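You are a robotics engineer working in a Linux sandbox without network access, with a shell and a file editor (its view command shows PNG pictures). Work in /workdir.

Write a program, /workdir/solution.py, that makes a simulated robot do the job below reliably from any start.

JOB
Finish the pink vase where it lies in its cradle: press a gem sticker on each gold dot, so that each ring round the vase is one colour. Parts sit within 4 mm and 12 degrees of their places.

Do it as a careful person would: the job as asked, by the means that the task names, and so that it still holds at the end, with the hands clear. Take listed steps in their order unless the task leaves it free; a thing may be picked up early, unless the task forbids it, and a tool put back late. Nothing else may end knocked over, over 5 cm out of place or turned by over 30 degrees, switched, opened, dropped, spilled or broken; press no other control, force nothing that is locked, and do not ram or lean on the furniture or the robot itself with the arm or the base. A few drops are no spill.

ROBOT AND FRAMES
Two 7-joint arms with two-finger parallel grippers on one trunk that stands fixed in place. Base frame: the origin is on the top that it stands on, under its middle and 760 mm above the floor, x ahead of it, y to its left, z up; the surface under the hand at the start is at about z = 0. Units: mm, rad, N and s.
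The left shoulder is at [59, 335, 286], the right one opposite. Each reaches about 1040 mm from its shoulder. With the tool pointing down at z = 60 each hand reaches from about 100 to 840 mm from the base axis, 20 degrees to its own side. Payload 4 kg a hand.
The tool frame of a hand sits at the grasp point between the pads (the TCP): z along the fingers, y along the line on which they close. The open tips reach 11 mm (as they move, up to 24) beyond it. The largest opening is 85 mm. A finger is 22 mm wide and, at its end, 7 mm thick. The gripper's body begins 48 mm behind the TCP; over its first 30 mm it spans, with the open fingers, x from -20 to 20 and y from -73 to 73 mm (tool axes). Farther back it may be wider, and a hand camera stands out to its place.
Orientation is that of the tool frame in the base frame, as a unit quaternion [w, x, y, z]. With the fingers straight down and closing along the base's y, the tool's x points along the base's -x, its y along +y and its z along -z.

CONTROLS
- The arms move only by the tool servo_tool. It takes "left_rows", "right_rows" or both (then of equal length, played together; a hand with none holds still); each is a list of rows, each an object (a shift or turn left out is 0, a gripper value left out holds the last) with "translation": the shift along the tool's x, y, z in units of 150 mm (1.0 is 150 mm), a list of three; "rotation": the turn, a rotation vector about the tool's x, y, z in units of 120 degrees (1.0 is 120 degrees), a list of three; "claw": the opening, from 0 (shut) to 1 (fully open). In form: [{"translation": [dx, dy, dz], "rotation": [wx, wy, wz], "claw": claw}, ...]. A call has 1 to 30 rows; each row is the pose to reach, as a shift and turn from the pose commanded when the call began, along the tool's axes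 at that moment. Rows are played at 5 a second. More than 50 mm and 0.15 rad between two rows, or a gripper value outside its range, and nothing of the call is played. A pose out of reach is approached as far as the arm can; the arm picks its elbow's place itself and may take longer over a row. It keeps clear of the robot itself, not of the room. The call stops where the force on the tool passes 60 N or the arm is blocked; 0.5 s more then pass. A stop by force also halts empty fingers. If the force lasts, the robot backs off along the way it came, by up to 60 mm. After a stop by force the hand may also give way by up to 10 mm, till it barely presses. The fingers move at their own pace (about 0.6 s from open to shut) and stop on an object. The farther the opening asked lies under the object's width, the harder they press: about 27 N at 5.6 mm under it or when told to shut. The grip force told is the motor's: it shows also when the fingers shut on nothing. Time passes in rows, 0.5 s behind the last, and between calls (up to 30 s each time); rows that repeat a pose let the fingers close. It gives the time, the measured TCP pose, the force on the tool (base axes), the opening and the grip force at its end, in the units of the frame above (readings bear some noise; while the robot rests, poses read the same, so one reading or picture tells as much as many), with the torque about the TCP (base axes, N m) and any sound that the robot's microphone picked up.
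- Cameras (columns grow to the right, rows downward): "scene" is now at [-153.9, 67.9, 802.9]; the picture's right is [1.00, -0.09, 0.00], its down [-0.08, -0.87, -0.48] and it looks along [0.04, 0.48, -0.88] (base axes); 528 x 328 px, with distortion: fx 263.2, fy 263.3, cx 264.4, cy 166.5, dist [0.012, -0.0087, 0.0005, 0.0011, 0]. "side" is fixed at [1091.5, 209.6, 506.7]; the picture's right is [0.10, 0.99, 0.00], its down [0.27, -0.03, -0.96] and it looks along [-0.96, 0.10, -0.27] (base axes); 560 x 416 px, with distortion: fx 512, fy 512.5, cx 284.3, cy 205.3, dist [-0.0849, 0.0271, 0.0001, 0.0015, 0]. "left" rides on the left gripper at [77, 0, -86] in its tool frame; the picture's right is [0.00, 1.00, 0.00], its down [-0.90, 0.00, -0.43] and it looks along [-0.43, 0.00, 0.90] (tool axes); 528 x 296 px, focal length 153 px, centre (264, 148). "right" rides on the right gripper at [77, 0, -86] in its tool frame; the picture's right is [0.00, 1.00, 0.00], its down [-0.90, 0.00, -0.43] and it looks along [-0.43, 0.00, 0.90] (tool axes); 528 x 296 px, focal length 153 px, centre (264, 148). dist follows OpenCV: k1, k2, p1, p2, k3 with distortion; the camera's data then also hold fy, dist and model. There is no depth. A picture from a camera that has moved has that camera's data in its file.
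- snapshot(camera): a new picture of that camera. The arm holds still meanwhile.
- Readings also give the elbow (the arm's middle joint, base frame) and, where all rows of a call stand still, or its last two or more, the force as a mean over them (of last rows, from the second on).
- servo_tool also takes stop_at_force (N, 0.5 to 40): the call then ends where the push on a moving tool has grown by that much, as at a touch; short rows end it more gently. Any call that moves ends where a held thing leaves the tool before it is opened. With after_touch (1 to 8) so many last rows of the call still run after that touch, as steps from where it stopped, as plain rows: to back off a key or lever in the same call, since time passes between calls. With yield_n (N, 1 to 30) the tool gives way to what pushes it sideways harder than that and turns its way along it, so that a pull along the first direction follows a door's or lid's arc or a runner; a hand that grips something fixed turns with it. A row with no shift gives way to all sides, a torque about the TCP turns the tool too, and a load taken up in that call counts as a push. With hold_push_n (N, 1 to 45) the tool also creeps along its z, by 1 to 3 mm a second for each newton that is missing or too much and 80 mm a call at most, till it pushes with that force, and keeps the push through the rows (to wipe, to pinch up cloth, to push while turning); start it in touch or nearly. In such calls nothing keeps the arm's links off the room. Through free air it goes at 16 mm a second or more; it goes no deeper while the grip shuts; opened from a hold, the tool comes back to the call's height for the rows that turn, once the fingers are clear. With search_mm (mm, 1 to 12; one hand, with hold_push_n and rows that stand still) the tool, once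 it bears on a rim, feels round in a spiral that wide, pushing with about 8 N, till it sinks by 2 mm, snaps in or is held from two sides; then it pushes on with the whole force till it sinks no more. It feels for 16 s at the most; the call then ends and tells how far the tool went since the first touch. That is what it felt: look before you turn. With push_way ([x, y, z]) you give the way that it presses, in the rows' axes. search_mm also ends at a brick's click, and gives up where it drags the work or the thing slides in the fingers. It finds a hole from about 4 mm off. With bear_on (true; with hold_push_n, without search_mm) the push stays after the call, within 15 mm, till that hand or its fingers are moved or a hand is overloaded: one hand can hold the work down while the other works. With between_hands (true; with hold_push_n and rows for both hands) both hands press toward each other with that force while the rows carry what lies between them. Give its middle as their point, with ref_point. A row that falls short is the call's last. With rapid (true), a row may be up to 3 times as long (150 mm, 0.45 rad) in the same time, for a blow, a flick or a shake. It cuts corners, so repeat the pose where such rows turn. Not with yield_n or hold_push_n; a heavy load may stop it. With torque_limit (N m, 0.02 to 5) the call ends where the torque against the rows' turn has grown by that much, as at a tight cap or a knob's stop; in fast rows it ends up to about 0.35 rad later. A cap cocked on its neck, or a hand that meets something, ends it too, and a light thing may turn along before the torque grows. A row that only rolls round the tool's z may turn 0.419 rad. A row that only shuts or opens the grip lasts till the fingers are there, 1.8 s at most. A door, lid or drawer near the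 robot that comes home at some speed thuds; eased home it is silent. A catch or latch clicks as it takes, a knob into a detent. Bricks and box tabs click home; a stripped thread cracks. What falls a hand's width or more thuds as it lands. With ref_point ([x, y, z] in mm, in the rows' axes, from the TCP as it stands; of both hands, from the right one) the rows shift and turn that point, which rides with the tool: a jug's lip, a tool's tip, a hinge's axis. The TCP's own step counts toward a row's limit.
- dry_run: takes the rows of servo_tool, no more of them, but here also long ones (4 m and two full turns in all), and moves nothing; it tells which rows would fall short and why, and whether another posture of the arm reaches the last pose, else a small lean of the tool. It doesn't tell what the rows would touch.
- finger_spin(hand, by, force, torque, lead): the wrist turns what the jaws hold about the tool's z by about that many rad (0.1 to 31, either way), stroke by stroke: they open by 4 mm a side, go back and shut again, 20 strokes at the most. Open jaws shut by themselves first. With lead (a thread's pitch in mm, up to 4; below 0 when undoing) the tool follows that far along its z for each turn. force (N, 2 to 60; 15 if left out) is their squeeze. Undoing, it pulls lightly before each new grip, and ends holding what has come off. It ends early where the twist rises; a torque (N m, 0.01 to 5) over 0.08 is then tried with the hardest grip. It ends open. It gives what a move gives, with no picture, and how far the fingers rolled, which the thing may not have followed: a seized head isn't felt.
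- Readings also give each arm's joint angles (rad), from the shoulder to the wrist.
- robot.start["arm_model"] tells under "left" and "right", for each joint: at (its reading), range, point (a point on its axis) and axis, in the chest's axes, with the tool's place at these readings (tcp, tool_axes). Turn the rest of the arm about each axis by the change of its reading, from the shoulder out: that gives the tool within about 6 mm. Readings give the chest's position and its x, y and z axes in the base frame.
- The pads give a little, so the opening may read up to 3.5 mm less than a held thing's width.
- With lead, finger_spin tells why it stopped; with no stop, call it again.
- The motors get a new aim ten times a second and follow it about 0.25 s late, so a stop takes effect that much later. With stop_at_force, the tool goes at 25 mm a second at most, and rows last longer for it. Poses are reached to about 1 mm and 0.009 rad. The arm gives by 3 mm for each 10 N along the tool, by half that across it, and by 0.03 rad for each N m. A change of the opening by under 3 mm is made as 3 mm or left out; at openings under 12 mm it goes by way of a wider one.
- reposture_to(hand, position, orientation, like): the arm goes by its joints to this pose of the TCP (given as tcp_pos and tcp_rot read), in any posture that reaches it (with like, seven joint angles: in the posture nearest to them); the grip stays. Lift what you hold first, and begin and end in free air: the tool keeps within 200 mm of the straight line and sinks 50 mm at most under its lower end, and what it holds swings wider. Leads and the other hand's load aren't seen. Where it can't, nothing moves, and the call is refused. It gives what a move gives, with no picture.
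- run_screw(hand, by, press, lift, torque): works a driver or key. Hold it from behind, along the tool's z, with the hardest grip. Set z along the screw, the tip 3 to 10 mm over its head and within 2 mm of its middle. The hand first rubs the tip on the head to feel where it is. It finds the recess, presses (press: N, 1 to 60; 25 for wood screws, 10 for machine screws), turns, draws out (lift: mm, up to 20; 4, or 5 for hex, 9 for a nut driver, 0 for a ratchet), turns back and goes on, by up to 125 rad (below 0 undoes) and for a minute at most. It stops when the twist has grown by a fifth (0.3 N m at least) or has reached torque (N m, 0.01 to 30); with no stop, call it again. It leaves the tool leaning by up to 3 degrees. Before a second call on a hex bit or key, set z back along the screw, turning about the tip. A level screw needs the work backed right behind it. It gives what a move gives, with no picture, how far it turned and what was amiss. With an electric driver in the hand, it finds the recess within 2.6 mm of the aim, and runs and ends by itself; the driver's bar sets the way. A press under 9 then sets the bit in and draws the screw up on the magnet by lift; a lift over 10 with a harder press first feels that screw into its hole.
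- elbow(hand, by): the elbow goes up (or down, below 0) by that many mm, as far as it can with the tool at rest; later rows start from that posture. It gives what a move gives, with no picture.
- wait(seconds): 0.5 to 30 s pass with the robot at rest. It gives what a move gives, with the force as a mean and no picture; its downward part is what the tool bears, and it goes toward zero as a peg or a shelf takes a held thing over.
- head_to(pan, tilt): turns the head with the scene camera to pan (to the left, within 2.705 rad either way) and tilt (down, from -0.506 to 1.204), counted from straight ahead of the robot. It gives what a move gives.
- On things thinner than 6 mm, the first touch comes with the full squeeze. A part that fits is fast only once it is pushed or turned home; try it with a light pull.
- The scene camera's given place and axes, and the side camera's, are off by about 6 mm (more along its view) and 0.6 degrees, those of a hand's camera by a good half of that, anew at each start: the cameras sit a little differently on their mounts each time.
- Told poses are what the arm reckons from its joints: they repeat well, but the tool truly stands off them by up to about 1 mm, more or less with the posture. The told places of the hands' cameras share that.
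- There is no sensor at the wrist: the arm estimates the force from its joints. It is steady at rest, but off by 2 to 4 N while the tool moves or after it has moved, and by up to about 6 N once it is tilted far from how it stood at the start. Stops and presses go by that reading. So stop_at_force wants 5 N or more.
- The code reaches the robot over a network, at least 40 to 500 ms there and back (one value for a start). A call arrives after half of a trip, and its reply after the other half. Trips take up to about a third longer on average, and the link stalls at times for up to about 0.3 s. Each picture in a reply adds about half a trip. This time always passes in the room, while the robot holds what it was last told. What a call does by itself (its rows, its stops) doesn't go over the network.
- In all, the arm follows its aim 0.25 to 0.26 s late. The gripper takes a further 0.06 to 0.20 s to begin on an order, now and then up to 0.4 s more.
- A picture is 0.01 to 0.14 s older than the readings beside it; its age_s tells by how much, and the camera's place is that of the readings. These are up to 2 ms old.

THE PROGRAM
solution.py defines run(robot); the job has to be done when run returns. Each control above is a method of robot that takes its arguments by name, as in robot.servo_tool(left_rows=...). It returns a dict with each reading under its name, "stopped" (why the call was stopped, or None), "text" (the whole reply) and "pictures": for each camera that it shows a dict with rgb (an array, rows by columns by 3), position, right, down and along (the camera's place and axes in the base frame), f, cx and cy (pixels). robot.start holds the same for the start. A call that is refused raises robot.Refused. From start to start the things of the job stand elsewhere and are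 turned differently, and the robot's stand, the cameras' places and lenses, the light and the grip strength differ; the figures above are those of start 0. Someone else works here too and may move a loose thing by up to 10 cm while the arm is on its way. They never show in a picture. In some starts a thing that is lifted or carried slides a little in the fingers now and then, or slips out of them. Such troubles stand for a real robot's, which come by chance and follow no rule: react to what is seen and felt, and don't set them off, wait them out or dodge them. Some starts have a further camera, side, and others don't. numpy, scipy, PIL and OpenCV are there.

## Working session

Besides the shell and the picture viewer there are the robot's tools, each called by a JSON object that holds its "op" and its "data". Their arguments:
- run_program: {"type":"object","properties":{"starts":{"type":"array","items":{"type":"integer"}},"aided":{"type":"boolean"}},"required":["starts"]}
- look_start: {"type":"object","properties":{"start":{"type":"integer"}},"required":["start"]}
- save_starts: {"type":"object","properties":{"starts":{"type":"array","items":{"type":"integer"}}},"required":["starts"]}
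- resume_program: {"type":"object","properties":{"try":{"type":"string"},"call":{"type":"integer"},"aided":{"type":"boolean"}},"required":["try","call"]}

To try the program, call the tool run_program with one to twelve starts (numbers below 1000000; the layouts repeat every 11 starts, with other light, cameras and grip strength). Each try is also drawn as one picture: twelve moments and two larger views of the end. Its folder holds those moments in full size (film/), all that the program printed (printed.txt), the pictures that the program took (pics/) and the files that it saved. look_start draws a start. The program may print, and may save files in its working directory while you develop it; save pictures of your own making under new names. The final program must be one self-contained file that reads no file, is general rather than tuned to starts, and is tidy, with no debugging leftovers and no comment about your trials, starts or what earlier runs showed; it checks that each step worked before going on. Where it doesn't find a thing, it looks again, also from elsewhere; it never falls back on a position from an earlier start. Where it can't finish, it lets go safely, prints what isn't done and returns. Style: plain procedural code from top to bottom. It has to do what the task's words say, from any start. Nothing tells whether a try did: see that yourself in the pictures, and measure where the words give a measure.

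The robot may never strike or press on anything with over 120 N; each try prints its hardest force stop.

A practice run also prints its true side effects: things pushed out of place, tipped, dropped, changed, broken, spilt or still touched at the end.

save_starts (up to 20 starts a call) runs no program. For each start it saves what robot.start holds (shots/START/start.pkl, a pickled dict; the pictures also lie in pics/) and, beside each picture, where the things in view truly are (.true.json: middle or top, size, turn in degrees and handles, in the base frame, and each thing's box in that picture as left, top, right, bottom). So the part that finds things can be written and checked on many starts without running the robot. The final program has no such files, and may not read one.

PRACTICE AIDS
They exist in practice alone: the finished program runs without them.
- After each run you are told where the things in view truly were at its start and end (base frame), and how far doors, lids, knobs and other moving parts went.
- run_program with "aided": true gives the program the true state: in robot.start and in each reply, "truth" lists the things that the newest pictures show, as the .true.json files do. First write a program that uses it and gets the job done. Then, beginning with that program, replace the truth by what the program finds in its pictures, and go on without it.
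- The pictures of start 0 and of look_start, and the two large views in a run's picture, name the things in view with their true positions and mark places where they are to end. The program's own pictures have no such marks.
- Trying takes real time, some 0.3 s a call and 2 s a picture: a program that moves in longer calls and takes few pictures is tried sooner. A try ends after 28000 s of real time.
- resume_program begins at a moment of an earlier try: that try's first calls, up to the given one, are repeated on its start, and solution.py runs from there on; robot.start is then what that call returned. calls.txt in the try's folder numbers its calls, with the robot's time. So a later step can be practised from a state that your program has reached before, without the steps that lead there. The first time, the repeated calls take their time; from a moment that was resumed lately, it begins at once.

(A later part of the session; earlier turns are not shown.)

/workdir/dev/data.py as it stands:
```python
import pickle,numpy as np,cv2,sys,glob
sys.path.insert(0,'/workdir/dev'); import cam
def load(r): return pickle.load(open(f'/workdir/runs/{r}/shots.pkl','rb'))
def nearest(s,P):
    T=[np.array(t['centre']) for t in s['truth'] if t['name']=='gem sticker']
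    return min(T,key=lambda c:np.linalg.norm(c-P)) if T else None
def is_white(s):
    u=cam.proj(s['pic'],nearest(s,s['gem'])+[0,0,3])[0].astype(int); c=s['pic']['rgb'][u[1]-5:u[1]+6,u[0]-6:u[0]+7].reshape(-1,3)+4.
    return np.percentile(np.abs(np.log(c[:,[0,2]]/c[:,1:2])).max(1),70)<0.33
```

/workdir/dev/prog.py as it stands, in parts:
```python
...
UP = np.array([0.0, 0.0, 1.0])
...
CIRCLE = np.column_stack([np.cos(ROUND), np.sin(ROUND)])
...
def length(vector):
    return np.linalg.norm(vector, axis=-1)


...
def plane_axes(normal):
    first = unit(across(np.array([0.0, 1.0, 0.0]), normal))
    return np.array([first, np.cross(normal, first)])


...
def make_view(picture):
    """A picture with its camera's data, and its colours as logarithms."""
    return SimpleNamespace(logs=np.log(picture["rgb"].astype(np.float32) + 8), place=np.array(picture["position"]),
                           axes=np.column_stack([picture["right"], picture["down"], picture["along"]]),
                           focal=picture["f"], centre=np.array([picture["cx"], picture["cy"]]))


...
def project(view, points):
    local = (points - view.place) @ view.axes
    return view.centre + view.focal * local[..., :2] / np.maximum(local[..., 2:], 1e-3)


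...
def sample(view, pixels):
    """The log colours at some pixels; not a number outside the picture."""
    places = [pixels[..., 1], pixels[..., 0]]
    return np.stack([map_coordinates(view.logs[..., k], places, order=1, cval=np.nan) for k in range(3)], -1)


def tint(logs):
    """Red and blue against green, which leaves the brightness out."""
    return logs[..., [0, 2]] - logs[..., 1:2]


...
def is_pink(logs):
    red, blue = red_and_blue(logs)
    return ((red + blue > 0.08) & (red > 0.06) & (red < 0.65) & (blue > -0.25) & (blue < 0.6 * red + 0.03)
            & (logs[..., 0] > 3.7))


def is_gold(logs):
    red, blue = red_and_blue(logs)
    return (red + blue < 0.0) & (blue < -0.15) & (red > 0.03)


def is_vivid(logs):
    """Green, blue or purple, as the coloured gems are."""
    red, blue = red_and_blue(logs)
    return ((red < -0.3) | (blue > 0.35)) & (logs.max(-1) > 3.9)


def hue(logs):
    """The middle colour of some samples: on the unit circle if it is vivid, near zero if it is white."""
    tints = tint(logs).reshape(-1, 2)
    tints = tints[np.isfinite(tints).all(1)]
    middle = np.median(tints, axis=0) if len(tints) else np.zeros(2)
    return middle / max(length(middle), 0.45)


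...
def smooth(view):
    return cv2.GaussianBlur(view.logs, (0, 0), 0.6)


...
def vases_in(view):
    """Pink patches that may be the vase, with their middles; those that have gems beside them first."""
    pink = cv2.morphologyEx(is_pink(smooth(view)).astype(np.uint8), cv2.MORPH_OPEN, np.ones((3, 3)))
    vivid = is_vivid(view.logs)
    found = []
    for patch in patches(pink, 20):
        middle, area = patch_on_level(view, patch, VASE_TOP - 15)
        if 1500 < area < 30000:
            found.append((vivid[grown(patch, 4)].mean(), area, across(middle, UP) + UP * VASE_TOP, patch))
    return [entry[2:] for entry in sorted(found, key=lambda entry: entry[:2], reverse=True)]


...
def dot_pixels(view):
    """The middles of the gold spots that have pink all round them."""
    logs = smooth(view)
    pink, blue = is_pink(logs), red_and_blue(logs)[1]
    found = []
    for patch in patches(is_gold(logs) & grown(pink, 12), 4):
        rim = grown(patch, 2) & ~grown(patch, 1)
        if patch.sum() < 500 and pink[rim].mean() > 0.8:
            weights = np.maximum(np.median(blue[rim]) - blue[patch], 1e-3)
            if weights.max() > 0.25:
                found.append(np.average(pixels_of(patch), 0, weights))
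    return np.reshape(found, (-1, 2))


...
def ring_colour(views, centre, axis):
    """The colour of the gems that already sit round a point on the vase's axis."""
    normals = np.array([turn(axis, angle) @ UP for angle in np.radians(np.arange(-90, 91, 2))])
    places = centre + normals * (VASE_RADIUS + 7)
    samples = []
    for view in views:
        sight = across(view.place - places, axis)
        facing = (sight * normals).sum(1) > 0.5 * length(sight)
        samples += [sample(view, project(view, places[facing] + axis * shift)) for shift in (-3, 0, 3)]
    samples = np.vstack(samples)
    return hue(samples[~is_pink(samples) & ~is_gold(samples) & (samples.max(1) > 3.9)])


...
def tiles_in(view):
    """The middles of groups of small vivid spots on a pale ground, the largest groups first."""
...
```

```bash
            raise Trouble("no gem of a ring's colour was found")
        gem = fitting[0]
        log(arm, 'GEM', len(sites), gem.foot, site.dot)  # dev
        lean = pick(arm, gem, site)
        gems = [other for other in gems if other is not gem]
        stick(arm, site, hover_over_dot(arm, site, lean), lean)
        sites.pop(0)


def run(robot):
    arms = [make_arm(robot, hand) for hand in ("left", "right")]
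    try:
        arm, top, sites = find_vase(robot, arms)
        finish_vase(arm, top, sites)
        look_at(arm, top, outward(arm, top), 100, roll=25, lean=10)  # dev
        look_at(arm, top, outward(arm, top), 100, roll=-25, lean=10)  # dev
        look_at(arm, top, outward(arm, top), 150)
    except (Trouble, robot.Refused) as trouble:
        print(f"Not done: {trouble}.")
    finally:  # dev
        pickle.dump(SHOTS, open('shots.pkl', 'wb'))  # dev


SHOTS, LOG, FILE = [], [], []  # dev
def log(arm, *words):  # dev
    np.set_printoptions(precision=2, suppress=True, linewidth=200)  # dev
    if not FILE: FILE.append(open('log.txt', 'w'))  # dev
    print('%.0f' % arm.reply['clock'], '#%d' % (len(SHOTS) - 1), *words, file=FILE[0], flush=True)  # dev
def off(foot, normal, axis=None):  # dev
    T = [np.array(t['centre']) - normal * 5.35 - foot for t in SHOTS[-1]['truth'] or [] if t['name'] == 'gem sticker']  # dev
    if not T: return None  # dev
    d = min(T, key=length)  # dev
    return d if axis is None else np.array([d @ np.cross(normal, axis), d @ axis, d @ normal])  # dev
EOF
cat > t6.py <<'EOF'
from data import *
from prog import *
import prog
np.set_printoptions(precision=2,suppress=True,linewidth=220)
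for r in ['022_start%d'%s for s in range(2,8)]+['020_start1','023_start14']:
    S=load(r); V=[make_view(s['pic']) for s in S if s['tag']=='vase']
    top,patch=vases_in(V[0])[0]
    places = on_plane(V[0], pixels_of(patch), UP * (VASE_TOP - 15), UP)
    (x, y), (width, height), angle = cv2.minAreaRect(places[:, :2].astype(np.float32))
    axis = turn(UP, np.radians(angle + 90 * (height > width)))[:, 0]; axis*=np.sign(axis[1]*y); t=np.array([x,y,VASE_TOP])
    E=pickle.load(open('mount.pkl','rb')).get(r,np.zeros(6)); V=[remounted(v,E) for v in V]
    dots,e=measure_dots(V,None)
    c,a=fit_axis(dots,t,axis)
    print(r,top,t,axis,'%.0f %.0f'%(width,height),'->',c,a,len(dots))
    dots=np.array(sorted(dots,key=lambda d:d@a)); rad=across(dots-c,a)
    print('  ang',np.round(np.degrees(np.arctan2(rad[:,0],rad[:,2]))),'R',length(rad).min(),length(rad).max())
    print('  ',*[ring_colour(V,d-q,a) for d,q in zip(dots[[0,1,2,3,5,7,9]],rad[[0,1,2,3,5,7,9]])])
EOF
python3 t6.py; grep -rh "left the tool" /workdir/runs/*/log.txt | head -3
```

```text
022_start2 [ 84.28 519.72 106.  ] [ 82.98 496.22 106.  ] [-0.01  1.    0.  ] 81 208 -> [ 85.29 496.24  63.75] [-0.01  1.    0.  ] 11
  ang [ 21.  22.  22.  22. -23.  23. -22.  23. -22.  23. -22.] R 41.70138486036551 42.16249693496604
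   [0.71 0.71] [-0.68  0.74] [-0.82 -0.57] [ 0.17 -0.13] [-0.82 -0.58] [-0.72  0.7 ] [0.55 0.83]
022_start3 [ 86.86 521.81 106.  ] [ 86.24 499.51 106.  ] [-0.02  1.    0.  ] 82 202 -> [ 85.12 499.49  63.71] [0. 1. 0.] 11
  ang [ 23.  23.  23.  23. -22.  23. -22. -22.  23. -23.  22.] R 41.70306196192789 42.28968994054027
   [0.68 0.73] [-0.66  0.65] [-0.27 -0.64] [ 0.12 -0.17] [-0.67 -0.74] [-0.73  0.68] [0.55 0.84]
022_start4 [  11.96 -525.98  106.  ] [  12.19 -502.99  106.  ] [ 0. -1. -0.] 79 205 -> [  15.53 -502.99   65.11] [-0. -1.  0.] 11
  ang [-23. -23. -23.  22. -23.  22. -23.  22. -22.  22. -22.] R 41.69166424893797 42.13884073189998
   [0.55 0.84] [-0.7   0.72] [-0.86 -0.51] [ 0.09 -0.1 ] [-0.84 -0.55] [-0.76  0.65] [0.51 0.86]
022_start5 [  12.93 -519.3   106.  ] [  12.2  -466.22  106.  ] [-0. -1. -0.] 283 88 -> [  16.16 -466.23   65.69] [-0.01 -1.    0.  ] 11
  ang [-24. -24. -23.  22. -23.  22. -23.  22. -22.  22. -22.] R 41.819482378193406 42.18369788058314
   [0.69 0.72] [-0.67  0.74] [-0.68 -0.73] [ 0.28 -0.22] [-0.71 -0.71] [-0.57  0.74] [0.65 0.76]
022_start6 [ 86.61 522.79 106.  ] [ 86.07 499.57 106.  ] [0.01 1.   0.  ] 208 81 -> [ 84.18 499.59  63.69] [0.01 1.   0.  ] 11
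  ang [ 24.  24.  23. -22.  23.  23. -22. -23.  23. -23.  22.] R 41.75832197984158 42.26804818778999
   [0.6  0.76] [0.02 0.09] [ 0.07 -0.13] [ 0.03 -0.02] [ 0.   -0.38] [-0.44  0.77] [0.54 0.84]
022_start7 [ 85.91 527.09 106.  ] [ 85.42 503.7  106.  ] [-0.  1.  0.] 81 209 -> [ 85.38 503.7   63.6 ] [-0.01  1.    0.  ] 11
  ang [ 23.  23.  23.  23. -22.  23. -22.  23. -22.  23. -22.] R 41.66421436390422 42.12990451942824
   [0.65 0.76] [-0.48  0.67] [-0.25 -0.6 ] [ 0.13 -0.12] [-0.22 -0.55] [-0.59  0.81] [0.54 0.84]
020_start1 [  16.55 -521.1   106.  ] [  15.53 -498.02  106.  ] [ 0.01 -1.   -0.  ] 90 211 -> [  15.84 -498.02   64.61] [ 0.01 -1.    0.  ] 11
  ang [-22. -22. -23. -23.  22. -23.  22. -23.  22. -23.  21.] R 41.79750645857798 42.34228411513099
   [0.75 0.67] [-0.3   0.69] [-0.43 -0.85] [ 0.28 -0.25] [-0.59 -0.8 ] [-0.09  0.45] [0.72 0.69]
291 TEXT ['stopped in row 3 (right hand): the held thing left the tool; the commanded pose is now the measured one']
433 TEXT ['stopped in row 2 (left hand): the held thing left the tool; the commanded pose is now the measured one']
433 TROUBLE the arm was stopped: stopped in row 2 (left hand): the held thing left the tool; the commanded pose is now the measured one [111.  578.4 126.1]Traceback (most recent call last):
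  File "/workdir/dev/t6.py", line 7, in <module>
    top,patch=vases_in(V[0])[0]
                       ~^^^
IndexError: list index out of range
```

```bash
cd /workdir/dev; cat > t7.py <<'EOF'
from data import *
from prog import *
ims=[]
for r in ['022_start5','022_start6','023_start14','020_start1']:
    S=load(r); s=[s for s in S if s['tag']=='vase']
    v=make_view(s[0]['pic']); im=s[0]['pic']['rgb'][...,::-1].copy(); m=im.copy(); m[is_pink(smooth(v))]=(0,255,255)
    ims.append(np.vstack([im[20:240,140:400],m[20:240,140:400],s[2]['pic']['rgb'][20:240,140:400,::-1]]))
    print(r,im[110,264,::-1],tint(v.logs[110,264]),im[200,264,::-1],tint(v.logs[200,264]))
cv2.imwrite('z.png',np.hstack(ims))
EOF
python3 t7.py
```

```text
022_start5 [251 204 197] [ 0.20024157 -0.03357649] [102  85  76] [ 0.16788101 -0.1017828 ]
022_start6 [255 239 243] [0.0627656  0.01606464] [133 128 125] [ 0.03610516 -0.02230597]Traceback (most recent call last):
  File "/workdir/dev/t7.py", line 6, in <module>
    v=make_view(s[0]['pic']); im=s[0]['pic']['rgb'][...,::-1].copy(); m=im.copy(); m[is_pink(smooth(v))]=(0,255,255)
                ~^^^
IndexError: list index out of range
```

View /workdir/dev/z.png

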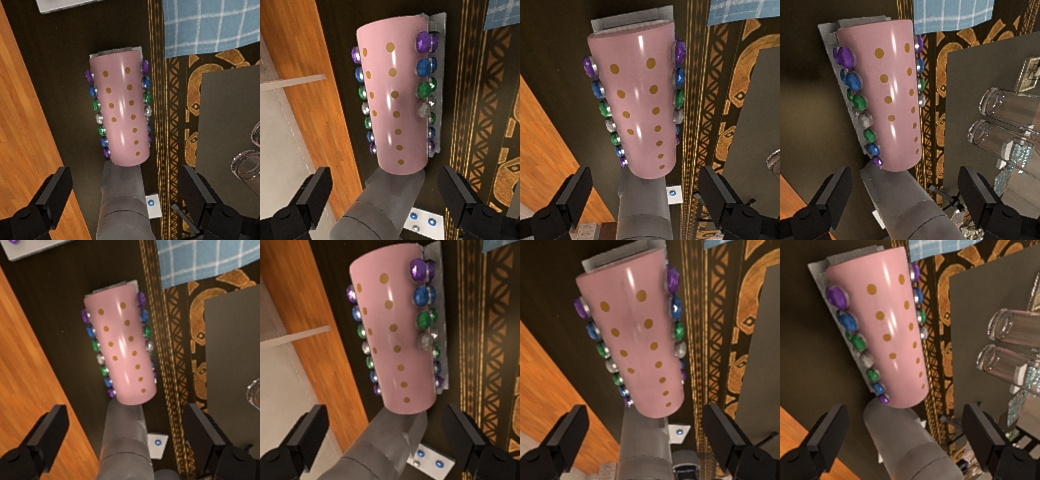

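```bash
cd /workdir/dev; sed -i "s/'023_start14'/'022_start7'/" t7.py; python3 t7.py
```

```text
022_start5 [251 204 197] [ 0.20024157 -0.03357649] [102  85  76] [ 0.16788101 -0.1017828 ]
022_start6 [255 239 243] [0.0627656  0.01606464] [133 128 125] [ 0.03610516 -0.02230597]
022_start7 [255 252 250] [ 0.01147223 -0.00772238] [142 128 120] [ 0.0979805 -0.0606246]
020_start1 [177 127 115] [ 0.31508112 -0.09309053] [102  85  74] [ 0.16788101 -0.12588024]
```

View /workdir/dev/z.png

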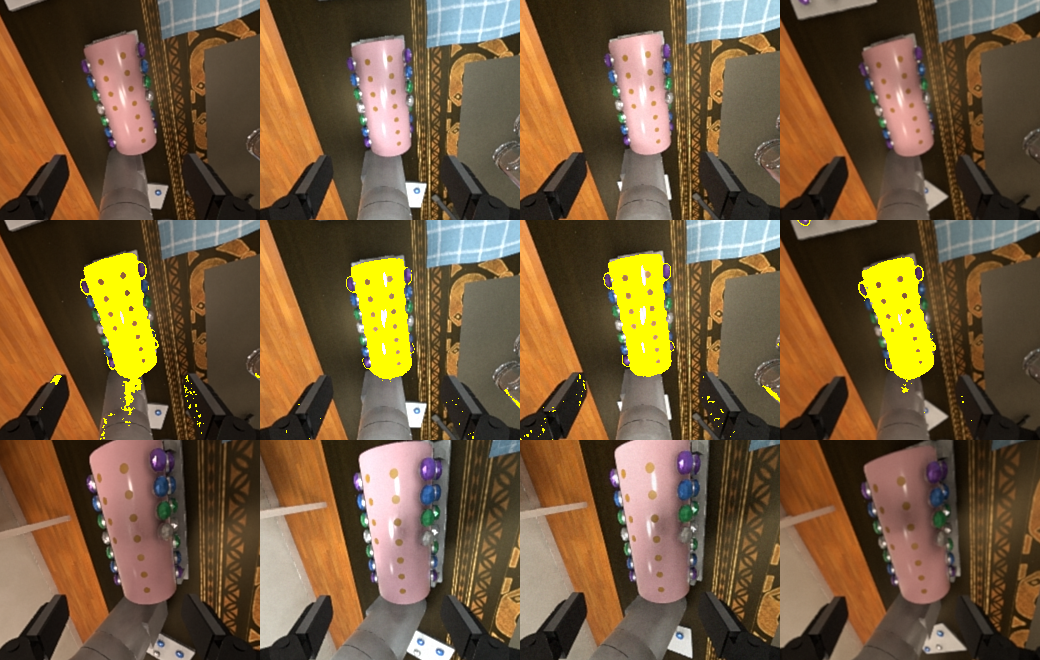

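```bash
cd /workdir/dev; cat > t7.py <<'EOF'
from data import *
from prog import *
np.set_printoptions(precision=2,suppress=True,linewidth=220)
def body(rgb):
    c=rgb[268:294,215:313].reshape(-1,3).mean(0); return c,np.log(c[[0,2]]/c[1])
for r in ['022_start%d'%s for s in range(2,8)]+['020_start1','020_start7']:
    S=load(r); s=[s for s in S if s['tag']=='vase']
    v=make_view(s[0]['pic']); top,p=vases_in(v)[0]
    h=[s for s in S if s['tag']=='hover'][1]; hv=make_view(h['pic'])
    ring=sample(hv,project(hv,h['gem']+15*CIRCLE@plane_axes(UP)))
    c,t=body(s[0]['pic']['rgb']); pk=np.median(tint(v.logs[p]),0); tl=np.nanmedian(tint(ring),0)
    print(r,c,t,body(h['pic']['rgb'])[1],'sum %.2f'%t.sum(),'pink',pk,'%.2f'%pk.sum(),'tile',tl,'%.2f'%tl.sum())
A=[]
for s in range(20):
    S=pickle.load(open(f'/workdir/shots/{s}/start.pkl','rb'))
    A+=[body(S['pictures'][h]['rgb'])[1] for h in ('left','right')]
A=np.array(A); print(A.mean(0),A.std(0),A.min(0),A.max(0),np.sort(A.sum(1)))
EOF
python3 t7.py
```

```text
022_start2 [23.03 19.   15.75] [ 0.19 -0.19] [ 0.23 -0.22] sum 0.01 pink [0.29 0.  ] 0.29 tile [ 0.05 -0.05] -0.00
022_start3 [28.77 25.82 21.78] [ 0.11 -0.17] [ 0.14 -0.18] sum -0.06 pink [ 0.25 -0.02] 0.23 tile [ 0.01 -0.06] -0.05
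022_start4 [19.02 17.57 15.17] [ 0.08 -0.15] [ 0.17 -0.24] sum -0.07 pink [0.24 0.01] 0.25 tile [-0.   -0.04] -0.04
022_start5 [31.2  23.61 17.98] [ 0.28 -0.27] [ 0.28 -0.26] sum 0.01 pink [ 0.33 -0.04] 0.30 tile [ 0.1  -0.09] 0.00
022_start6 [37.98 34.94 31.41] [ 0.08 -0.11] [ 0.07 -0.11] sum -0.02 pink [0.21 0.03] 0.24 tile [-0.02 -0.  ] -0.02
022_start7 [35.53 31.91 27.72] [ 0.11 -0.14] [ 0.13 -0.14] sum -0.03 pink [ 0.23 -0.01] 0.23 tile [ 0.01 -0.05] -0.03
020_start1 [24.53 19.6  15.2 ] [ 0.22 -0.25] [ 0.28 -0.34] sum -0.03 pink [ 0.34 -0.07] 0.27 tile [ 0.08 -0.1 ] -0.02
020_start7 [40.12 36.2  31.59] [ 0.1  -0.14] [ 0.1  -0.14] sum -0.03 pink [ 0.21 -0.01] 0.20 tile [ 0.01 -0.03] -0.02
[ 0.13 -0.15] [0.07 0.07] [-0.08 -0.28] [ 0.27 -0.03] [-0.11 -0.09 -0.08 -0.08 -0.07 -0.06 -0.06 -0.06 -0.05 -0.05 -0.04 -0.04 -0.03 -0.03 -0.03 -0.03 -0.02 -0.02 -0.02 -0.02 -0.01 -0.01 -0.01 -0.01 -0.01 -0.   -0.   -0.    0.    0.    0.01  0.02  0.02  0.02  0.02  0.03
  0.03  0.04  0.04  0.05]
```

```bash
cd /workdir/dev; python3 - <<'EOF'
s=open('prog.py').read()
s=s.replace('''    pink = cv2.morphologyEx(is_pink(smooth(view)).astype(np.uint8), cv2.MORPH_OPEN, np.ones((3, 3)))
''','''    logs = smooth(view)
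    magenta = tint(logs).sum(-1)
    pink = is_pink(logs) & (magenta > np.median(magenta[length(tint(logs)) < 0.25]) + 0.14)
    pink = cv2.morphologyEx(pink.astype(np.uint8), cv2.MORPH_OPEN, np.ones((3, 3)))
''')
s=s.replace('''    return hue(samples[~is_pink(samples) & ~is_gold(samples) & (samples.max(1) > 3.9)])
''','''    vivid = is_vivid(samples)
    LOG.append(vivid.mean())  # dev
    return hue(samples[vivid]) if vivid.mean() > 0.012 else np.zeros(2)
''')
open('prog.py','w').write(s)
s=open('t6.py').read()
s=s.replace("+['020_start1','023_start14']","+['020_start1','020_start7']").replace("    print('  ang'","    #").replace("    print('  ',*[ring_colour(V,d-q,a)","    print('  ',*[str(ring_colour(V,d-q,a))+'%.3f'%LOG[-1]")
s+='''
for s in range(20):
    S=pickle.load(open(f'/workdir/shots/{s}/start.pkl','rb'))
    v=make_view(S['pictures']['scene']); F=vases_in(v); top=F[0][0]
    T=[x[length(x-top)>170] for x in tiles_in(v)]
    print(s,len(F),top[:2].round(),F[0][1].sum(),[(len(x),((x.min(0)+x.max(0))/2)[:2].round().tolist()) for x in T if len(x)])
'''
open('t6.py','w').write(s)
EOF
python3 t6.py
```

```text
022_start2 [ 84.37 519.97 106.  ] [ 83.01 497.37 106.  ] [-0.02  1.    0.  ] 81 205 -> [ 85.28 497.41  63.75] [-0.01  1.    0.  ] 11
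   [0.58 0.82]0.033 [-0.72  0.7 ]0.040 [-0.84 -0.54]0.042 [0. 0.]0.000 [-0.84 -0.53]0.106 [-0.76  0.65]0.099 [0.57 0.82]0.110
022_start3 [ 86.9  521.84 106.  ] [ 86.88 499.51 106.  ] [-0.01  1.    0.  ] 81 202 -> [ 85.12 499.49  63.71] [0. 1. 0.] 11
   [0.56 0.83]0.038 [-0.79  0.61]0.041 [-0.84 -0.54]0.049 [0. 0.]0.000 [-0.84 -0.54]0.103 [-0.79  0.61]0.097 [0.54 0.84]0.110
022_start4 [  11.97 -525.91  106.  ] [  12.19 -503.24  106.  ] [ 0. -1. -0.] 79 204 -> [  15.53 -503.24   65.11] [-0. -1.  0.] 11
   [0.54 0.84]0.042 [-0.75  0.66]0.043 [-0.87 -0.5 ]0.042 [0. 0.]0.000 [-0.87 -0.49]0.117 [-0.79  0.61]0.111 [0.52 0.85]0.120
022_start5 [  12.07 -524.8   106.  ] [  11.93 -501.64  106.  ] [ 0.01 -1.   -0.  ] 85 211 -> [  15.72 -501.59   65.7 ] [-0.01 -1.    0.  ] 11
   [0.65 0.76]0.042 [-0.71  0.71]0.036 [-0.8 -0.6]0.040 [0. 0.]0.000 [-0.79 -0.61]0.101 [-0.74  0.67]0.090 [0.63 0.78]0.109
022_start6 [ 86.64 522.82 106.  ] [ 86.1  499.61 106.  ] [0.01 1.   0.  ] 207 81 -> [ 84.18 499.63  63.69] [0.01 1.   0.  ] 11
   [0.49 0.87]0.036 [-0.76  0.65]0.045 [-0.89 -0.46]0.046 [0. 0.]0.000 [-0.88 -0.47]0.094 [-0.77  0.64]0.094 [0.48 0.88]0.102
022_start7 [ 85.97 527.13 106.  ] [ 85.24 503.99 106.  ] [-0.  1.  0.] 80 209 -> [ 85.38 503.99  63.6 ] [-0.01  1.    0.  ] 11
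   [0.55 0.84]0.031 [-0.77  0.64]0.036 [-0.85 -0.53]0.040 [0. 0.]0.000 [-0.85 -0.52]0.094 [-0.79  0.61]0.093 [0.54 0.84]0.094
020_start1 [  16.52 -520.85  106.  ] [  15.72 -498.99  106.  ] [ 0.01 -1.   -0.  ] 90 209 -> [  15.85 -498.99   64.61] [ 0.01 -1.    0.  ] 11
   [0.67 0.75]0.022 [-0.71  0.7 ]0.015 [-0.78 -0.63]0.024 [0. 0.]0.000 [-0.79 -0.61]0.082 [-0.75  0.66]0.063 [0.65 0.76]0.090
020_start7 [ 86.59 531.73 106.  ] [ 86.1  503.94 106.  ] [0. 1. 0.] 208 82 -> [ 85.56 503.94  63.64] [-0.  1.  0.] 11
   [0.59 0.8 ]0.032 [-0.75  0.66]0.026 [-0.85 -0.52]0.032 [0. 0.]0.000 [-0.85 -0.53]0.083 [-0.78  0.63]0.079 [0.56 0.83]0.082
0 2 [ 74. 527.] 783 [(5, [54.0, 740.0]), (4, [55.0, 191.0]), (1, [794.0, 488.0])]
1 1 [  35. -487.] 1311 [(5, [112.0, -729.0]), (4, [90.0, -166.0])]
2 3 [ 59. 557.] 407 [(5, [15.0, 742.0]), (3, [59.0, 199.0]), (1, [774.0, 464.0])]
3 2 [ 70. 571.] 427 [(6, [102.0, 750.0]), (3, [40.0, 188.0]), (1, [807.0, 474.0]), (1, [612.0, -401.0]), (1, [377.0, -429.0])]
4 1 [   3. -491.] 1583 [(5, [90.0, -729.0]), (4, [54.0, -194.0])]
5 1 [  15. -489.] 989 [(5, [105.0, -745.0]), (4, [53.0, -206.0])]
6 1 [ 70. 527.] 679 [(5, [63.0, 732.0]), (4, [84.0, 204.0]), (1, [824.0, 470.0])]
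7 1 [ 76. 527.] 761 [(5, [78.0, 735.0]), (4, [49.0, 214.0]), (1, [842.0, 485.0])]
8 1 [  20. -478.] 925 [(4, [71.0, -184.0]), (3, [62.0, -722.0])]
9 2 [  20. -475.] 1120 [(5, [84.0, -732.0]), (4, [89.0, -187.0]), (1, [-227.0, -753.0]), (1, [-348.0, -336.0])]
10 3 [ 77. 517.] 555 [(5, [38.0, 731.0]), (4, [101.0, 208.0])]
11 2 [ 71. 545.] 530 [(4, [134.0, 744.0]), (3, [49.0, 218.0]), (2, [9.0, 748.0]), (1, [799.0, 471.0])]
12 1 [  20. -488.] 1489 [(5, [100.0, -721.0]), (4, [68.0, -166.0])]
13 1 [ 69. 559.] 413 [(4, [27.0, 738.0]), (3, [134.0, 741.0]), (3, [78.0, 193.0])]
14 2 [ 75. 522.] 743 [(5, [82.0, 728.0]), (4, [50.0, 160.0]), (1, [180.0, 665.0])]
15 2 [   6. -495.] 1537 [(5, [95.0, -742.0]), (4, [60.0, -196.0])]
16 1 [   9. -484.] 1487 [(5, [100.0, -739.0]), (4, [40.0, -205.0])]
17 4 [ 69. 522.] 798 [(5, [59.0, 729.0]), (4, [87.0, 209.0]), (1, [802.0, 479.0])]
18 2 [ 77. 525.] 629 [(5, [79.0, 734.0]), (4, [47.0, 212.0]), (1, [837.0, 476.0])]
19 1 [  14. -488.] 1164 [(5, [57.0, -729.0]), (4, [68.0, -189.0])]
```

```bash
cd /workdir; sed -i 's/vivid.mean() > 0.012/vivid.mean() > 0.006/; /LOG.append(vivid.mean())/d' dev/prog.py; cp dev/prog.py solution.py; python3 -c "import solution"
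```

```text
(no output)
```

{"op": "run_program", "data": {"starts": [8,10], "aided": true}}

```text
start 8: the program ran to its end; ended at 190 s after 89 calls; force stops 0; side effects: none; picture: runs/024_start8/film.png
truly, at the start (base frame, mm): gem sticker middle [101.0, -705.0, 14.0], turned 89.0 degrees; gem sticker middle [55.0, -197.0, 14.0], turned 71.0 degrees; gem sticker middle [100.0, -755.0, 14.0], turned 89.0 degrees; gem sticker middle [71.0, -150.0, 14.0], turned 71.0 degrees; gem sticker middle [7.0, -703.0, 14.0], turned 89.0 degrees; gem sticker middle [10.0, -181.0, 14.0], turned 71.0 degrees; gem sticker middle [6.0, -753.0, 14.0], turned 89.0 degrees; gem sticker middle [99.0, -212.0, 14.0], turned 71.0 degrees; gem sticker middle [115.0, -165.0, 14.0], turned 71.0 degrees; gem sticker middle [53.0, -754.0, 14.0], turned 89.0 degrees; gem sticker middle [54.0, -704.0, 14.0], turned 89.0 degrees
truly, at the end (base frame, mm): gem sticker middle [101.0, -705.0, 14.0], turned 89.0 degrees; gem sticker middle [55.0, -197.0, 14.0], turned 71.0 degrees; gem sticker middle [100.0, -755.0, 14.0], turned 89.0 degrees; gem sticker middle [71.0, -150.0, 14.0], turned 71.0 degrees; gem sticker middle [7.0, -703.0, 14.0], turned 89.0 degrees; gem sticker middle [10.0, -182.0, 14.0], turned 71.0 degrees; gem sticker middle [6.0, -753.0, 14.0], turned 89.0 degrees; gem sticker middle [-4.0, -436.0, 108.0], turned -96.0 degrees; gem sticker middle [116.0, -165.0, 14.0], turned 71.0 degrees; gem sticker middle [53.0, -754.0, 14.0], turned 89.0 degrees; gem sticker middle [54.0, -704.0, 14.0], turned 89.0 degrees; sticker tile middle [63.0, -173.0, 5.0], turned 71.0 degrees; tripod leg middle [-121.0, -141.0, 26.0], turned to -0.0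 degrees (shut 0.0, open 62.0); table tripod middle [-164.0, -84.0, 67.0], turned -172.0 degrees; tripod leg middle [-137.0, -18.0, 26.0], turned to -0.0 degrees (shut 0.0, open 62.0); tripod leg middle [-236.0, -94.0, 26.0], turned to -0.0 degrees (shut 0.0, open 62.0)
truly, parts that move: tripod leg turns from 0 (shut) to 62 (open) degrees: -0 at the start, -0 to -0 on the way, -0 at the end; tripod leg turns from 0 (shut) to 62 (open) degrees: -0 at the start, -0 to -0 on the way, -0 at the end; tripod leg turns from 0 (shut) to 62 (open) degrees: -0 at the start, -0 to -0 on the way, -0 at the end; tripod leg turns from 0 (shut) to 62 (open) degrees: -0 at the start, -0 to -0 on the way, -0 at the end
Not done: a gem is not where it was seen.

start 10: the program ran to its end; ended at 562 s after 361 calls; force stops 0; side effects: vase gem is still touched; picture: runs/024_start10/film.png
truly, at the start (base frame, mm): gem sticker middle [-14.0, 719.0, 14.0], turned -99.0 degrees; gem sticker middle [112.0, 212.0, 14.0], turned -121.0 degrees; gem sticker middle [-6.0, 769.0, 14.0], turned -99.0 degrees; gem sticker middle [86.0, 170.0, 14.0], turned -121.0 degrees; gem sticker middle [79.0, 705.0, 14.0], turned -99.0 degrees; gem sticker middle [152.0, 188.0, 14.0], turned -121.0 degrees; gem sticker middle [87.0, 754.0, 14.0], turned -99.0 degrees; gem sticker middle [72.0, 237.0, 14.0], turned -121.0 degrees; gem sticker middle [46.0, 194.0, 14.0], turned -121.0 degrees; gem sticker middle [41.0, 761.0, 14.0], turned -99.0 degrees; gem sticker middle [33.0, 712.0, 14.0], turned -99.0 degrees; table tripod middle [264.0, 84.0, 67.0], turned 8.0 degrees; medium vase middle [429.0, 388.0, 96.0], turned -90.0 degrees; tripod leg middle [336.0, 94.0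, 26.0], turned to -0.0 degrees (shut 0.0, open 62.0); tall vase middle [394.0, 297.0, 113.0], turned -90.0 degrees; tripod leg middle [237.0, 18.0, 26.0], turned to -0.0 degrees (shut 0.0, open 62.0)
truly, at the end (base frame, mm): gem sticker middle [104.0, 435.0, 108.0], turned -103.0 degrees; gem sticker middle [112.0, 212.0, 14.0], turned -121.0 degrees; gem sticker middle [-4.0, 769.0, 14.0], turned -99.0 degrees; gem sticker middle [86.0, 170.0, 14.0], turned -121.0 degrees; gem sticker middle [81.0, 705.0, 14.0], turned -99.0 degrees; gem sticker middle [105.0, 460.0, 107.0], turned 15.0 degrees; gem sticker middle [89.0, 755.0, 14.0], turned -99.0 degrees; gem sticker middle [72.0, 237.0, 14.0], turned -121.0 degrees; gem sticker middle [46.0, 194.0, 14.0], turned -121.0 degrees; gem sticker middle [104.0, 484.0, 107.0], turned -104.0 degrees; gem sticker middle [106.0, 507.0, 110.0], turned -105.0 degrees; pink vase middle [85.0, 504.0, 60.0], turned -90.0 degrees; marbled cradle middle [85.0, 505.0, 22.0], turned -90.0 degrees; sticker tile middle [38.0, 737.0, 5.0], turned -99.0 degrees; polishing cloth middle [278.0, 683.0, 1.0], its own corners [[171.0, 780.0, 1.0], [179.0, 582.0, 1.0], [378.0, 590.0, 1.0], [370.0, 787.0, 1.0]], 100% lying open; sticker tile middle [99.0, 191.0, 5.0], turned -121.0 degrees
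truly, parts that move: tripod leg turns from 0 (shut) to 62 (open) degrees: -0 at the start, -0 to -0 on the way, -0 at the end; tripod leg turns from 0 (shut) to 62 (open) degrees: -0 at the start, -0 to -0 on the way, -0 at the end; tripod leg turns from 0 (shut) to 62 (open) degrees: -0 at the start, -0 to -0 on the way, -0 at the end; loaded glue stick slides from 0 (shut) to 95 (open) mm: 0 at the start, 0 to 0 on the way, 0 at the end; tripod leg turns from 0 (shut) to 62 (open) degrees: -0 at the start, -0 to -0 on the way, -0 at the end
Not done: a gem would not stick.
```

```bash
cd /workdir; cat runs/024_start8/log.txt | cut -c1-220; echo; grep -v "travel miss\|site\| gem \[" runs/024_start10/log.txt | cut -c1-200
```

```text
21 #-1 travel miss 0.7 [  20.15 -477.59  296.  ]
24 #0 travel miss 0.5 [  17.23 -519.23  256.  ]
26 #1 travel miss 0.4 [  17.   -498.85  256.  ]
30 #2 travel miss 0.4 [  17.   -498.85  216.  ]
36 #3 ELBOW [ 0.1  -0.36  2.62  2.15 -0.11  1.23  1.03]
36 #3 travel miss 0.6 [ -40.43 -484.12  187.92]
41 #4 ELBOW [ 0.59 -0.12  2.33  2.29  0.16  1.04  0.07]
41 #4 travel miss 0.5 [  17.05 -508.84  181.  ]
46 #5 ELBOW [ 1.95 -0.21  2.73  2.35  0.47  1.18 -1.13]
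46 #5 travel miss 0.2 [  74.29 -483.57  187.92]
51 #6 ELBOW [ 0.84  0.24  2.88  2.37 -0.07  1.   -0.44]
51 #6 travel miss 0.7 [  17.   -498.85  216.  ]
51 #7 rough [  17.   -498.85  106.  ] [ 0. -1. -0.]
51 #7 fine [  15.08 -498.85   64.77] [ 0. -1.  0.] BA 11 [6, 6, 6, 6, 5, 5, 6, 6, 5, 5, 4] rms 0.09 [0.11 0.04] [ 1.92  0.08 -5.69] [ 0.15  0.39 -0.1 ] [260.47 164.78]
51 #7 site [  -0.89 -434.66  103.8 ] [-0.38 -0.    0.93] 42.1 [0.58 0.81]
51 #7 site [  -0.93 -458.14  103.51] [-0.38 -0.    0.92] 41.9 [-0.73  0.68]
51 #7 site [  -0.84 -481.68  103.67] [-0.38 -0.    0.93] 42.0 [-0.83 -0.56]
51 #7 site [  -0.95 -505.19  103.5 ] [-0.38 -0.    0.92] 41.9 [0. 0.]
51 #7 site [  31.28 -505.17  103.58] [0.38 0.   0.92] 42.1 [0. 0.]
51 #7 site [  -0.82 -528.67  103.6 ] [-0.38 -0.    0.92] 42.0 [-0.86 -0.51]
51 #7 site [  31.25 -528.65  103.53] [0.38 0.   0.92] 42.0 [-0.86 -0.51]
51 #7 site [  -0.95 -552.19  103.61] [-0.38 -0.    0.92] 42.1 [-0.77  0.64]
51 #7 site [  31.31 -552.18  103.56] [0.38 0.   0.92] 42.0 [-0.77  0.64]
51 #7 site [  -0.88 -575.66  103.55] [-0.38 -0.    0.92] 42.0 [0.54 0.84]
51 #7 site [  31.27 -575.64  103.51] [0.38 0.   0.92] 41.9 [0.54 0.84]
51 #7 spot [  70.87 -184.26   16.  ]
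61 #7 TEXT ['right hand out of reach, approached as far as the arm can: row 1 (row 1: joint 1 at its end (1 is at the shoulder); short by 15.0 mm and 0.14 rad)']
62 #7 ELBOW [ 3.06 -0.63  1.73  2.37  0.39  1.23 -0.72]
63 #7 TEXT ['right hand out of reach, approached as far as the arm can: row 2 (row 2: joint 1 at its end (1 is at the shoulder); short by 4.0 mm and 0.07 rad)']
66 #8 TEXT ['right hand out of reach, approached as far as the arm can: row 2 (row 2: joint 1 at its end (1 is at the shoulder); short by 12.0 mm and 0.105 rad)']
68 #8 ELBOW [ 3.06 -0.64  1.67  2.38  0.41  1.22 -0.71]
69 #8 TEXT ['right hand out of reach, approached as far as the arm can: row 2 (row 2: joint 1 at its end (1 is at the shoulder); short by 10.0 mm and 0.087 rad)']
75 #9 ELBOW [ 2.76  0.06  1.36  2.51 -0.04  0.86 -0.74]
75 #9 travel miss 1.2 [  69.4 -204.2  150. ]
75 #10 gem [  98.37 -213.26    9.  ] [0.51 0.86] 2.80 0.19
75 #10 gem [   2.87 -183.76    0.  ] [-0.78  0.63] 2.79 0.27
75 #10 gem [  48.87 -199.76    0.  ] [-0.81  0.58] 2.74 0.16
75 #10 gem [ 112.37 -166.26    0.  ] [-0.79  0.54] 2.68 0.16
75 #10 gem [  70.37 -149.76    9.  ] [ 0.01 -0.02] 0.91 0.17
75 #10 spot [  14.17 -694.14   16.  ]
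94 #10 ELBOW [-1.29  0.33  0.52  2.08 -0.23  0.79  1.12]
94 #10 travel miss 1.4 [  16.68 -674.3   150.  ]
97 #11 travel miss 1.5 [  19.8 -649.5  165. ]
103 #12 ELBOW [-1.5   0.31  0.26  2.08 -0.11  0.76 -0.75]
103 #12 travel miss 1.2 [  16.68 -674.3   150.  ]
103 #13 gem [ 100.67 -755.14    9.  ] [-0.87 -0.49] 2.82 0.19
103 #13 gem [ 101.67 -705.14    9.  ] [0.51 0.86] 2.80 0.20
103 #13 gem [   7.17 -703.14    9.  ] [-0.88 -0.47] 2.80 0.19
103 #13 gem [   6.17 -753.64    9.  ] [0.51 0.86] 2.76 0.17
103 #13 gem [  53.67 -754.64    9.  ] [-0.86 -0.5 ] 2.76 0.14
103 #13 gem [ -64.33 -738.14    0.  ] [ 0.41 -0.91] 1.88 0.83
103 #13 gem [ -79.83 -771.64    0.  ] [-0.52  0.21] 1.77 0.66
103 #13 gem [  54.17 -704.14    9.  ] [ 0.04 -0.05] 0.77 0.21
103 #13 GEM 11 [  98.37 -213.26    9.  ] [  -0.89 -434.66  103.8 ]
120 #13 travel miss 0.8 [  99.15 -210.9    70.39]
120 #14 hover [-0.5 -1.5  0. ] [0.51 0.86] 2.57 lean 26 err [ 1.13  2.76 -0.35]
124 #14 tile felt -0.6 6.9
127 #14 grip 20.0
139 #14 travel miss 0.7 [ -24.02 -437.18  160.67]
139 #15 dot [array([-0.18, -0.16, -0.07])]
141 #16 low -2.5 2.67 true [-0.32  1.17  1.25]
149 #16 press h -0.4 F 2.2 3.0
150 #17 released -1.007574023684883 4.998479227404637 2.66 hand -0.05908233086067181 true [-1.11  5.17 -0.29]
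154 #18 done -1.007574023684883 4.998479227404637 2.67 true [-1.11  5.17 -0.29]
162 #19 low 4.500000000000001 2.65 true [ 0.23  5.17 -0.05]
168 #19 press h 0.3 F 5.1 3.6
170 #20 released -0.5022719775724512 1.4992407613673984 2.59 hand -0.16291288207271779 true [-1.1   1.17 -0.29]
174 #21 done -1.0015138866049116 0.9984838180649565 2.68 true [-1.1   1.17 -0.29]
174 #21 GEM 10 [   2.87 -183.76    0.  ] [  -0.93 -458.14  103.51]
190 #21 ELBOW [ 2.19  0.52 -0.12  2.44  0.4   0.61  0.05]
190 #21 travel miss 0.7 [   1.28 -183.06   61.4 ]
190 #22 hover [ 7.  -0.5  0. ] [-0.72  0.69] 0.90 lean 24 err [0.13 2.26 8.65]

44 #7 rough [ 85.92 501.91 106.  ] [-0.01  1.    0.  ]
44 #7 fine [ 87.7  501.93  64.42] [-0.  1.  0.] BA 11 [6, 5, 6, 5, 5, 4, 6, 5, 6, 4, 4] rms 0.51 [-0.53  0.03] [ 2.97 -1.37 -8.14] [-0.57 -0.08  0.87] [261.13 164.82]
44 #7 spot [ 38.1  731.08  16.  ]
58 #9 ELBOW [-1.98  0.42 -0.47  1.95  0.25  0.83  0.62]
58 #10 spot [100.46 207.9   16.  ]
78 #10 ELBOW [ 0.56  0.13 -0.74  2.46  0.08  0.91 -0.99]
85 #13 GEM 11 [-13.4  719.58   9.  ] [102.93 433.07 104.47]
102 #14 hover [ 1.  -0.5  0. ] [0.57 0.82] 2.81 lean 20 err [-1.6  -0.08 -0.35]
105 #14 tile felt -0.1 4.5
109 #14 grip 19.5
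115 #15 dot [array([ 1.05,  2.48, -0.4 ])]
117 #16 low -1.5000000000000007 2.59 true [1.38 2.45 1.18]
124 #16 press h -0.7 F -0.1 2.9
125 #17 released -0.5065317072713529 3.9991781192550957 2.71 hand -0.4004568541438399 true [ 1.01  3.45 -2.6 ]
129 #18 done -1.505713827020716 3.4975456924990183 2.64 true [ 1.01  3.45 -2.6 ]
136 #19 low 0.7500000000000003 2.54 true [ 0.67  3.45 -0.69]
142 #19 press h -0.6 F 2.4 2.7
144 #20 released -1.0081641340274152 4.998360239004443 2.76 hand -0.27388743268824584 true [ 1.01  3.45 -2.6 ]
147 #21 done -2.0073462537767734 4.496727812248422 2.70 true [ 1.01  3.45 -2.6 ]
155 #22 low 3.0000000000000013 2.56 true [ 1.6   3.45 -1.04]
161 #22 press h 0.2 F 4.3 2.4
163 #23 released -0.5016324267560625 0.999182119749347 2.80 hand -0.23550895044632375 true [ 1.36  0.45 -1.67]
166 #24 done -1.5024476400105147 1.4975483594952237 2.74 true [ 1.36  0.45 -1.67]
166 #24 GEM 10 [151.96 184.9    9.  ] [103.   456.81 103.42]
175 #25 hover [-0.5  4.5  0. ] [-0.75  0.66] 2.67 lean 20 err [ 0.54 -1.4  -0.35]
178 #25 tile felt -0.2 10.5
181 #25 grip 20.0
190 #26 dot [array([ 0.73,  1.18, -0.29])]
193 #27 low -0.5000000000000002 2.63 true [ 1.83  3.01 -0.1 ]
202 #27 press h -0.7 F 4.0 -0.0 1.5 3.0
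204 #28 released -0.5024383444518615 1.4991850152747923 2.78 hand -0.19457125172140696 true [ 1.15  3.01 -1.65]
207 #29 done -1.5040630261232628 2.497557689713901 2.76 true [ 1.15  3.01 -1.65]
214 #30 low 1.2500000000000004 2.61 true [ 0.53  3.   -0.67]
222 #30 press h -0.2 F 4.3 0.0 0.0 2.5
224 #31 released -0.5016253426437818 0.9991856762471876 2.74 hand 0.5649672746657367 true [ 0.21  3.01 -1.29]
228 #32 done -2.5032487023704344 1.9959323470700814 2.73 true [ 0.21  3.01 -1.29]
235 #33 low 1.2500000000000004 2.56 true [ 0.53  3.   -0.67]
245 #33 press h -0.2 F 4.3 0.0 1.2 1.1 2.3
247 #34 released -0.500812340835707 0.4991863372195259 2.80 hand 0.4567349172511556 true [ 0.22  2.01 -1.29]
250 #35 done -1.5016240206990334 0.9975596726310296 2.72 true [ 0.22  2.01 -1.29]
250 #35 GEM 9 [ 42.1  762.08   9.  ] [103.39 480.83 103.76]
255 #36 hover [ 0.5 -0.5  0. ] [-0.88 -0.48] 2.85 lean 20 err [-1.6   0.42 -0.35]
258 #36 tile felt -0.0 6.5
261 #36 grip 19.5
268 #37 dot [array([ 0.21,  0.67, -0.08])]
270 #38 low -2.7500000000000013 2.82 true [1.02 0.5  0.73]
281 #38 press h -0.9 F 2.7 0.0 1.4 1.6 1.2 3.4
283 #39 released -0.5064864035580315 3.9991838571152143 2.87 hand -0.3776833858335748 true [ 0.85  4.5  -2.11]
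286 #40 done -1.005674863390814 3.4983736320101206 2.87 true [ 0.85  4.5  -2.11]
294 #41 low 2.500000000000001 2.75 true [ 1.58  4.5  -0.57]
300 #41 press h -1.3 F 3.4 2.3
302 #42 released -0.5040537556496161 2.499185829708464 2.86 hand 0.40384100306782544 true [ 0.85  2.5  -2.11]
305 #43 done -1.5024306753151728 1.4975653794983332 2.87 true [ 0.85  2.5  -2.11]
305 #43 GEM 8 [ 34.1  712.08   9.  ] [103.52 504.8  103.1 ]
309 #44 hover [ 1. -2.  0.] [ 0.16 -0.07] 0.95 lean 20 err [-2.1   1.92 -0.35]
313 #44 tile felt -0.0 6.9
316 #44 grip 19.2
321 #45 dot [array([ 0.34, -0.45, -0.14])]
324 #46 low -1.7500000000000009 1.64 true [1.27 3.65 0.36]
330 #46 press h -1.0 F 0.5 2.8
332 #47 released -6.003223101041987 1.9903045995816393 1.68 hand 0.36687424348106823 true [-4.    5.65 -1.51]
338 #48 low -0.7500000000000003 1.62 true [0.34 5.65 0.74]
345 #48 press h -1.5 F 2.6 3.6
346 #49 released -7.004029528734802 2.488688482034491 1.66 hand -0.10508490459875583 true [-4.    5.65 -1.51]
353 #50 low -0.5000000000000002 1.68 true [0.34 4.65 0.74]
362 #50 press h -1.6 F 4.5 1.1 1.0 3.7
364 #51 released -7.00322179617737 1.9886891344667843 1.65 hand 0.45765332168077943 true [-4.    5.65 -1.51]
371 #52 low 0.5000000000000002 1.62 true [1.26 4.65 0.36]
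379 #52 press h -1.6 F 4.0 2.0 1.9 5.9
382 #53 released -6.003223101041987 1.9903045995816393 1.67 hand -0.1899162114334311 true [-4.    5.65 -1.51]
388 #54 low -0.7500000000000003 1.58 true [1.26 4.65 0.36]
397 #54 press h -1.5 F 3.3 1.2 1.1 3.7
400 #55 released -7.00322179617737 1.9886891344667843 1.61 hand 0.2340354242736682 true [-4.    5.65 -1.51]
406 #56 low -0.7500000000000003 1.62 true [1.26 5.65 0.36]
413 #56 press h -1.7 F 3.8 2.8
416 #57 released -6.505645646281963 3.489494909727274 1.62 hand 0.527248344964182 true [-3.62  5.65 -0.58]
422 #58 low 0.0 1.63 true [0.34 5.65 0.74]
430 #58 press h -1.5 F 5.2 1.5 5.6
432 #59 released -4.50241732578149 1.4927284496862152 1.63 hand 0.7714041113827443 true [-3.62  5.65 -0.58]
438 #60 low -1.0000000000000004 1.67 true [1.64 5.65 1.29]
445 #60 press h -1.6 F 4.7 3.0
447 #61 released -5.503223753474304 1.9911123321390667 1.62 hand 0.8803125855781516 true [-2.69  5.65 -0.96]
454 #62 low 0.5000000000000002 1.70 true [1.26 5.65 0.36]
460 #62 press h -1.7 F 4.5 2.4
463 #63 released -5.503223753474304 1.9911123321390667 1.59 hand 0.3244914095209611 true [-4.    6.65 -1.51]
469 #64 low 0.2500000000000001 1.67 true [1.26 5.65 0.36]
475 #64 press h -1.6 F 6.3 2.5
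478 #65 released -6.5032224486096855 1.9894968670242117 1.61 hand 0.04698468768290544 true [-4.    5.65 -1.51]
484 #66 low 0.0 1.61 true [1.26 5.65 0.36]
490 #66 press h -1.6 F 6.4 3.6
492 #67 released -6.504030181167105 2.489496214591918 1.65 hand 0.8259391217185599 true [-2.69  5.65 -0.96]
499 #68 low 0.7500000000000003 1.56 true [ 0.88  5.65 -0.56]
505 #68 press h -1.6 F 6.3 2.6
508 #69 released -5.503223753474304 1.9911123321390667 1.69 hand 0.9189798505852942 true [-2.69  4.65 -0.96]
514 #70 low 2.500000000000001 1.63 true [ 0.89  4.65 -0.56]
522 #70 press h -1.7 F 8.9 -0.0 3.3
524 #71 released -6.497568320707694 -1.5104985659496188 1.72 hand 0.5157423544933498 true [-3.61  1.65 -0.59]
531 #72 low -3.7500000000000018 1.76 true [ 0.89  0.65 -0.56]
539 #72 press h -1.6 F 6.9 1.3 4.0
541 #73 released -6.000799903369706 0.49030655687857705 1.67 hand 1.065101671501906 true [-2.69  4.65 -0.96]
548 #74 low -0.2500000000000001 1.65 true [ 0.89  3.65 -0.56]
554 #74 press h -1.8 F 6.8 3.7
556 #75 released -4.999993475676897 -0.00807732557427439 1.67 hand 1.3793371006325132 true [-2.69  3.65 -0.96]
```

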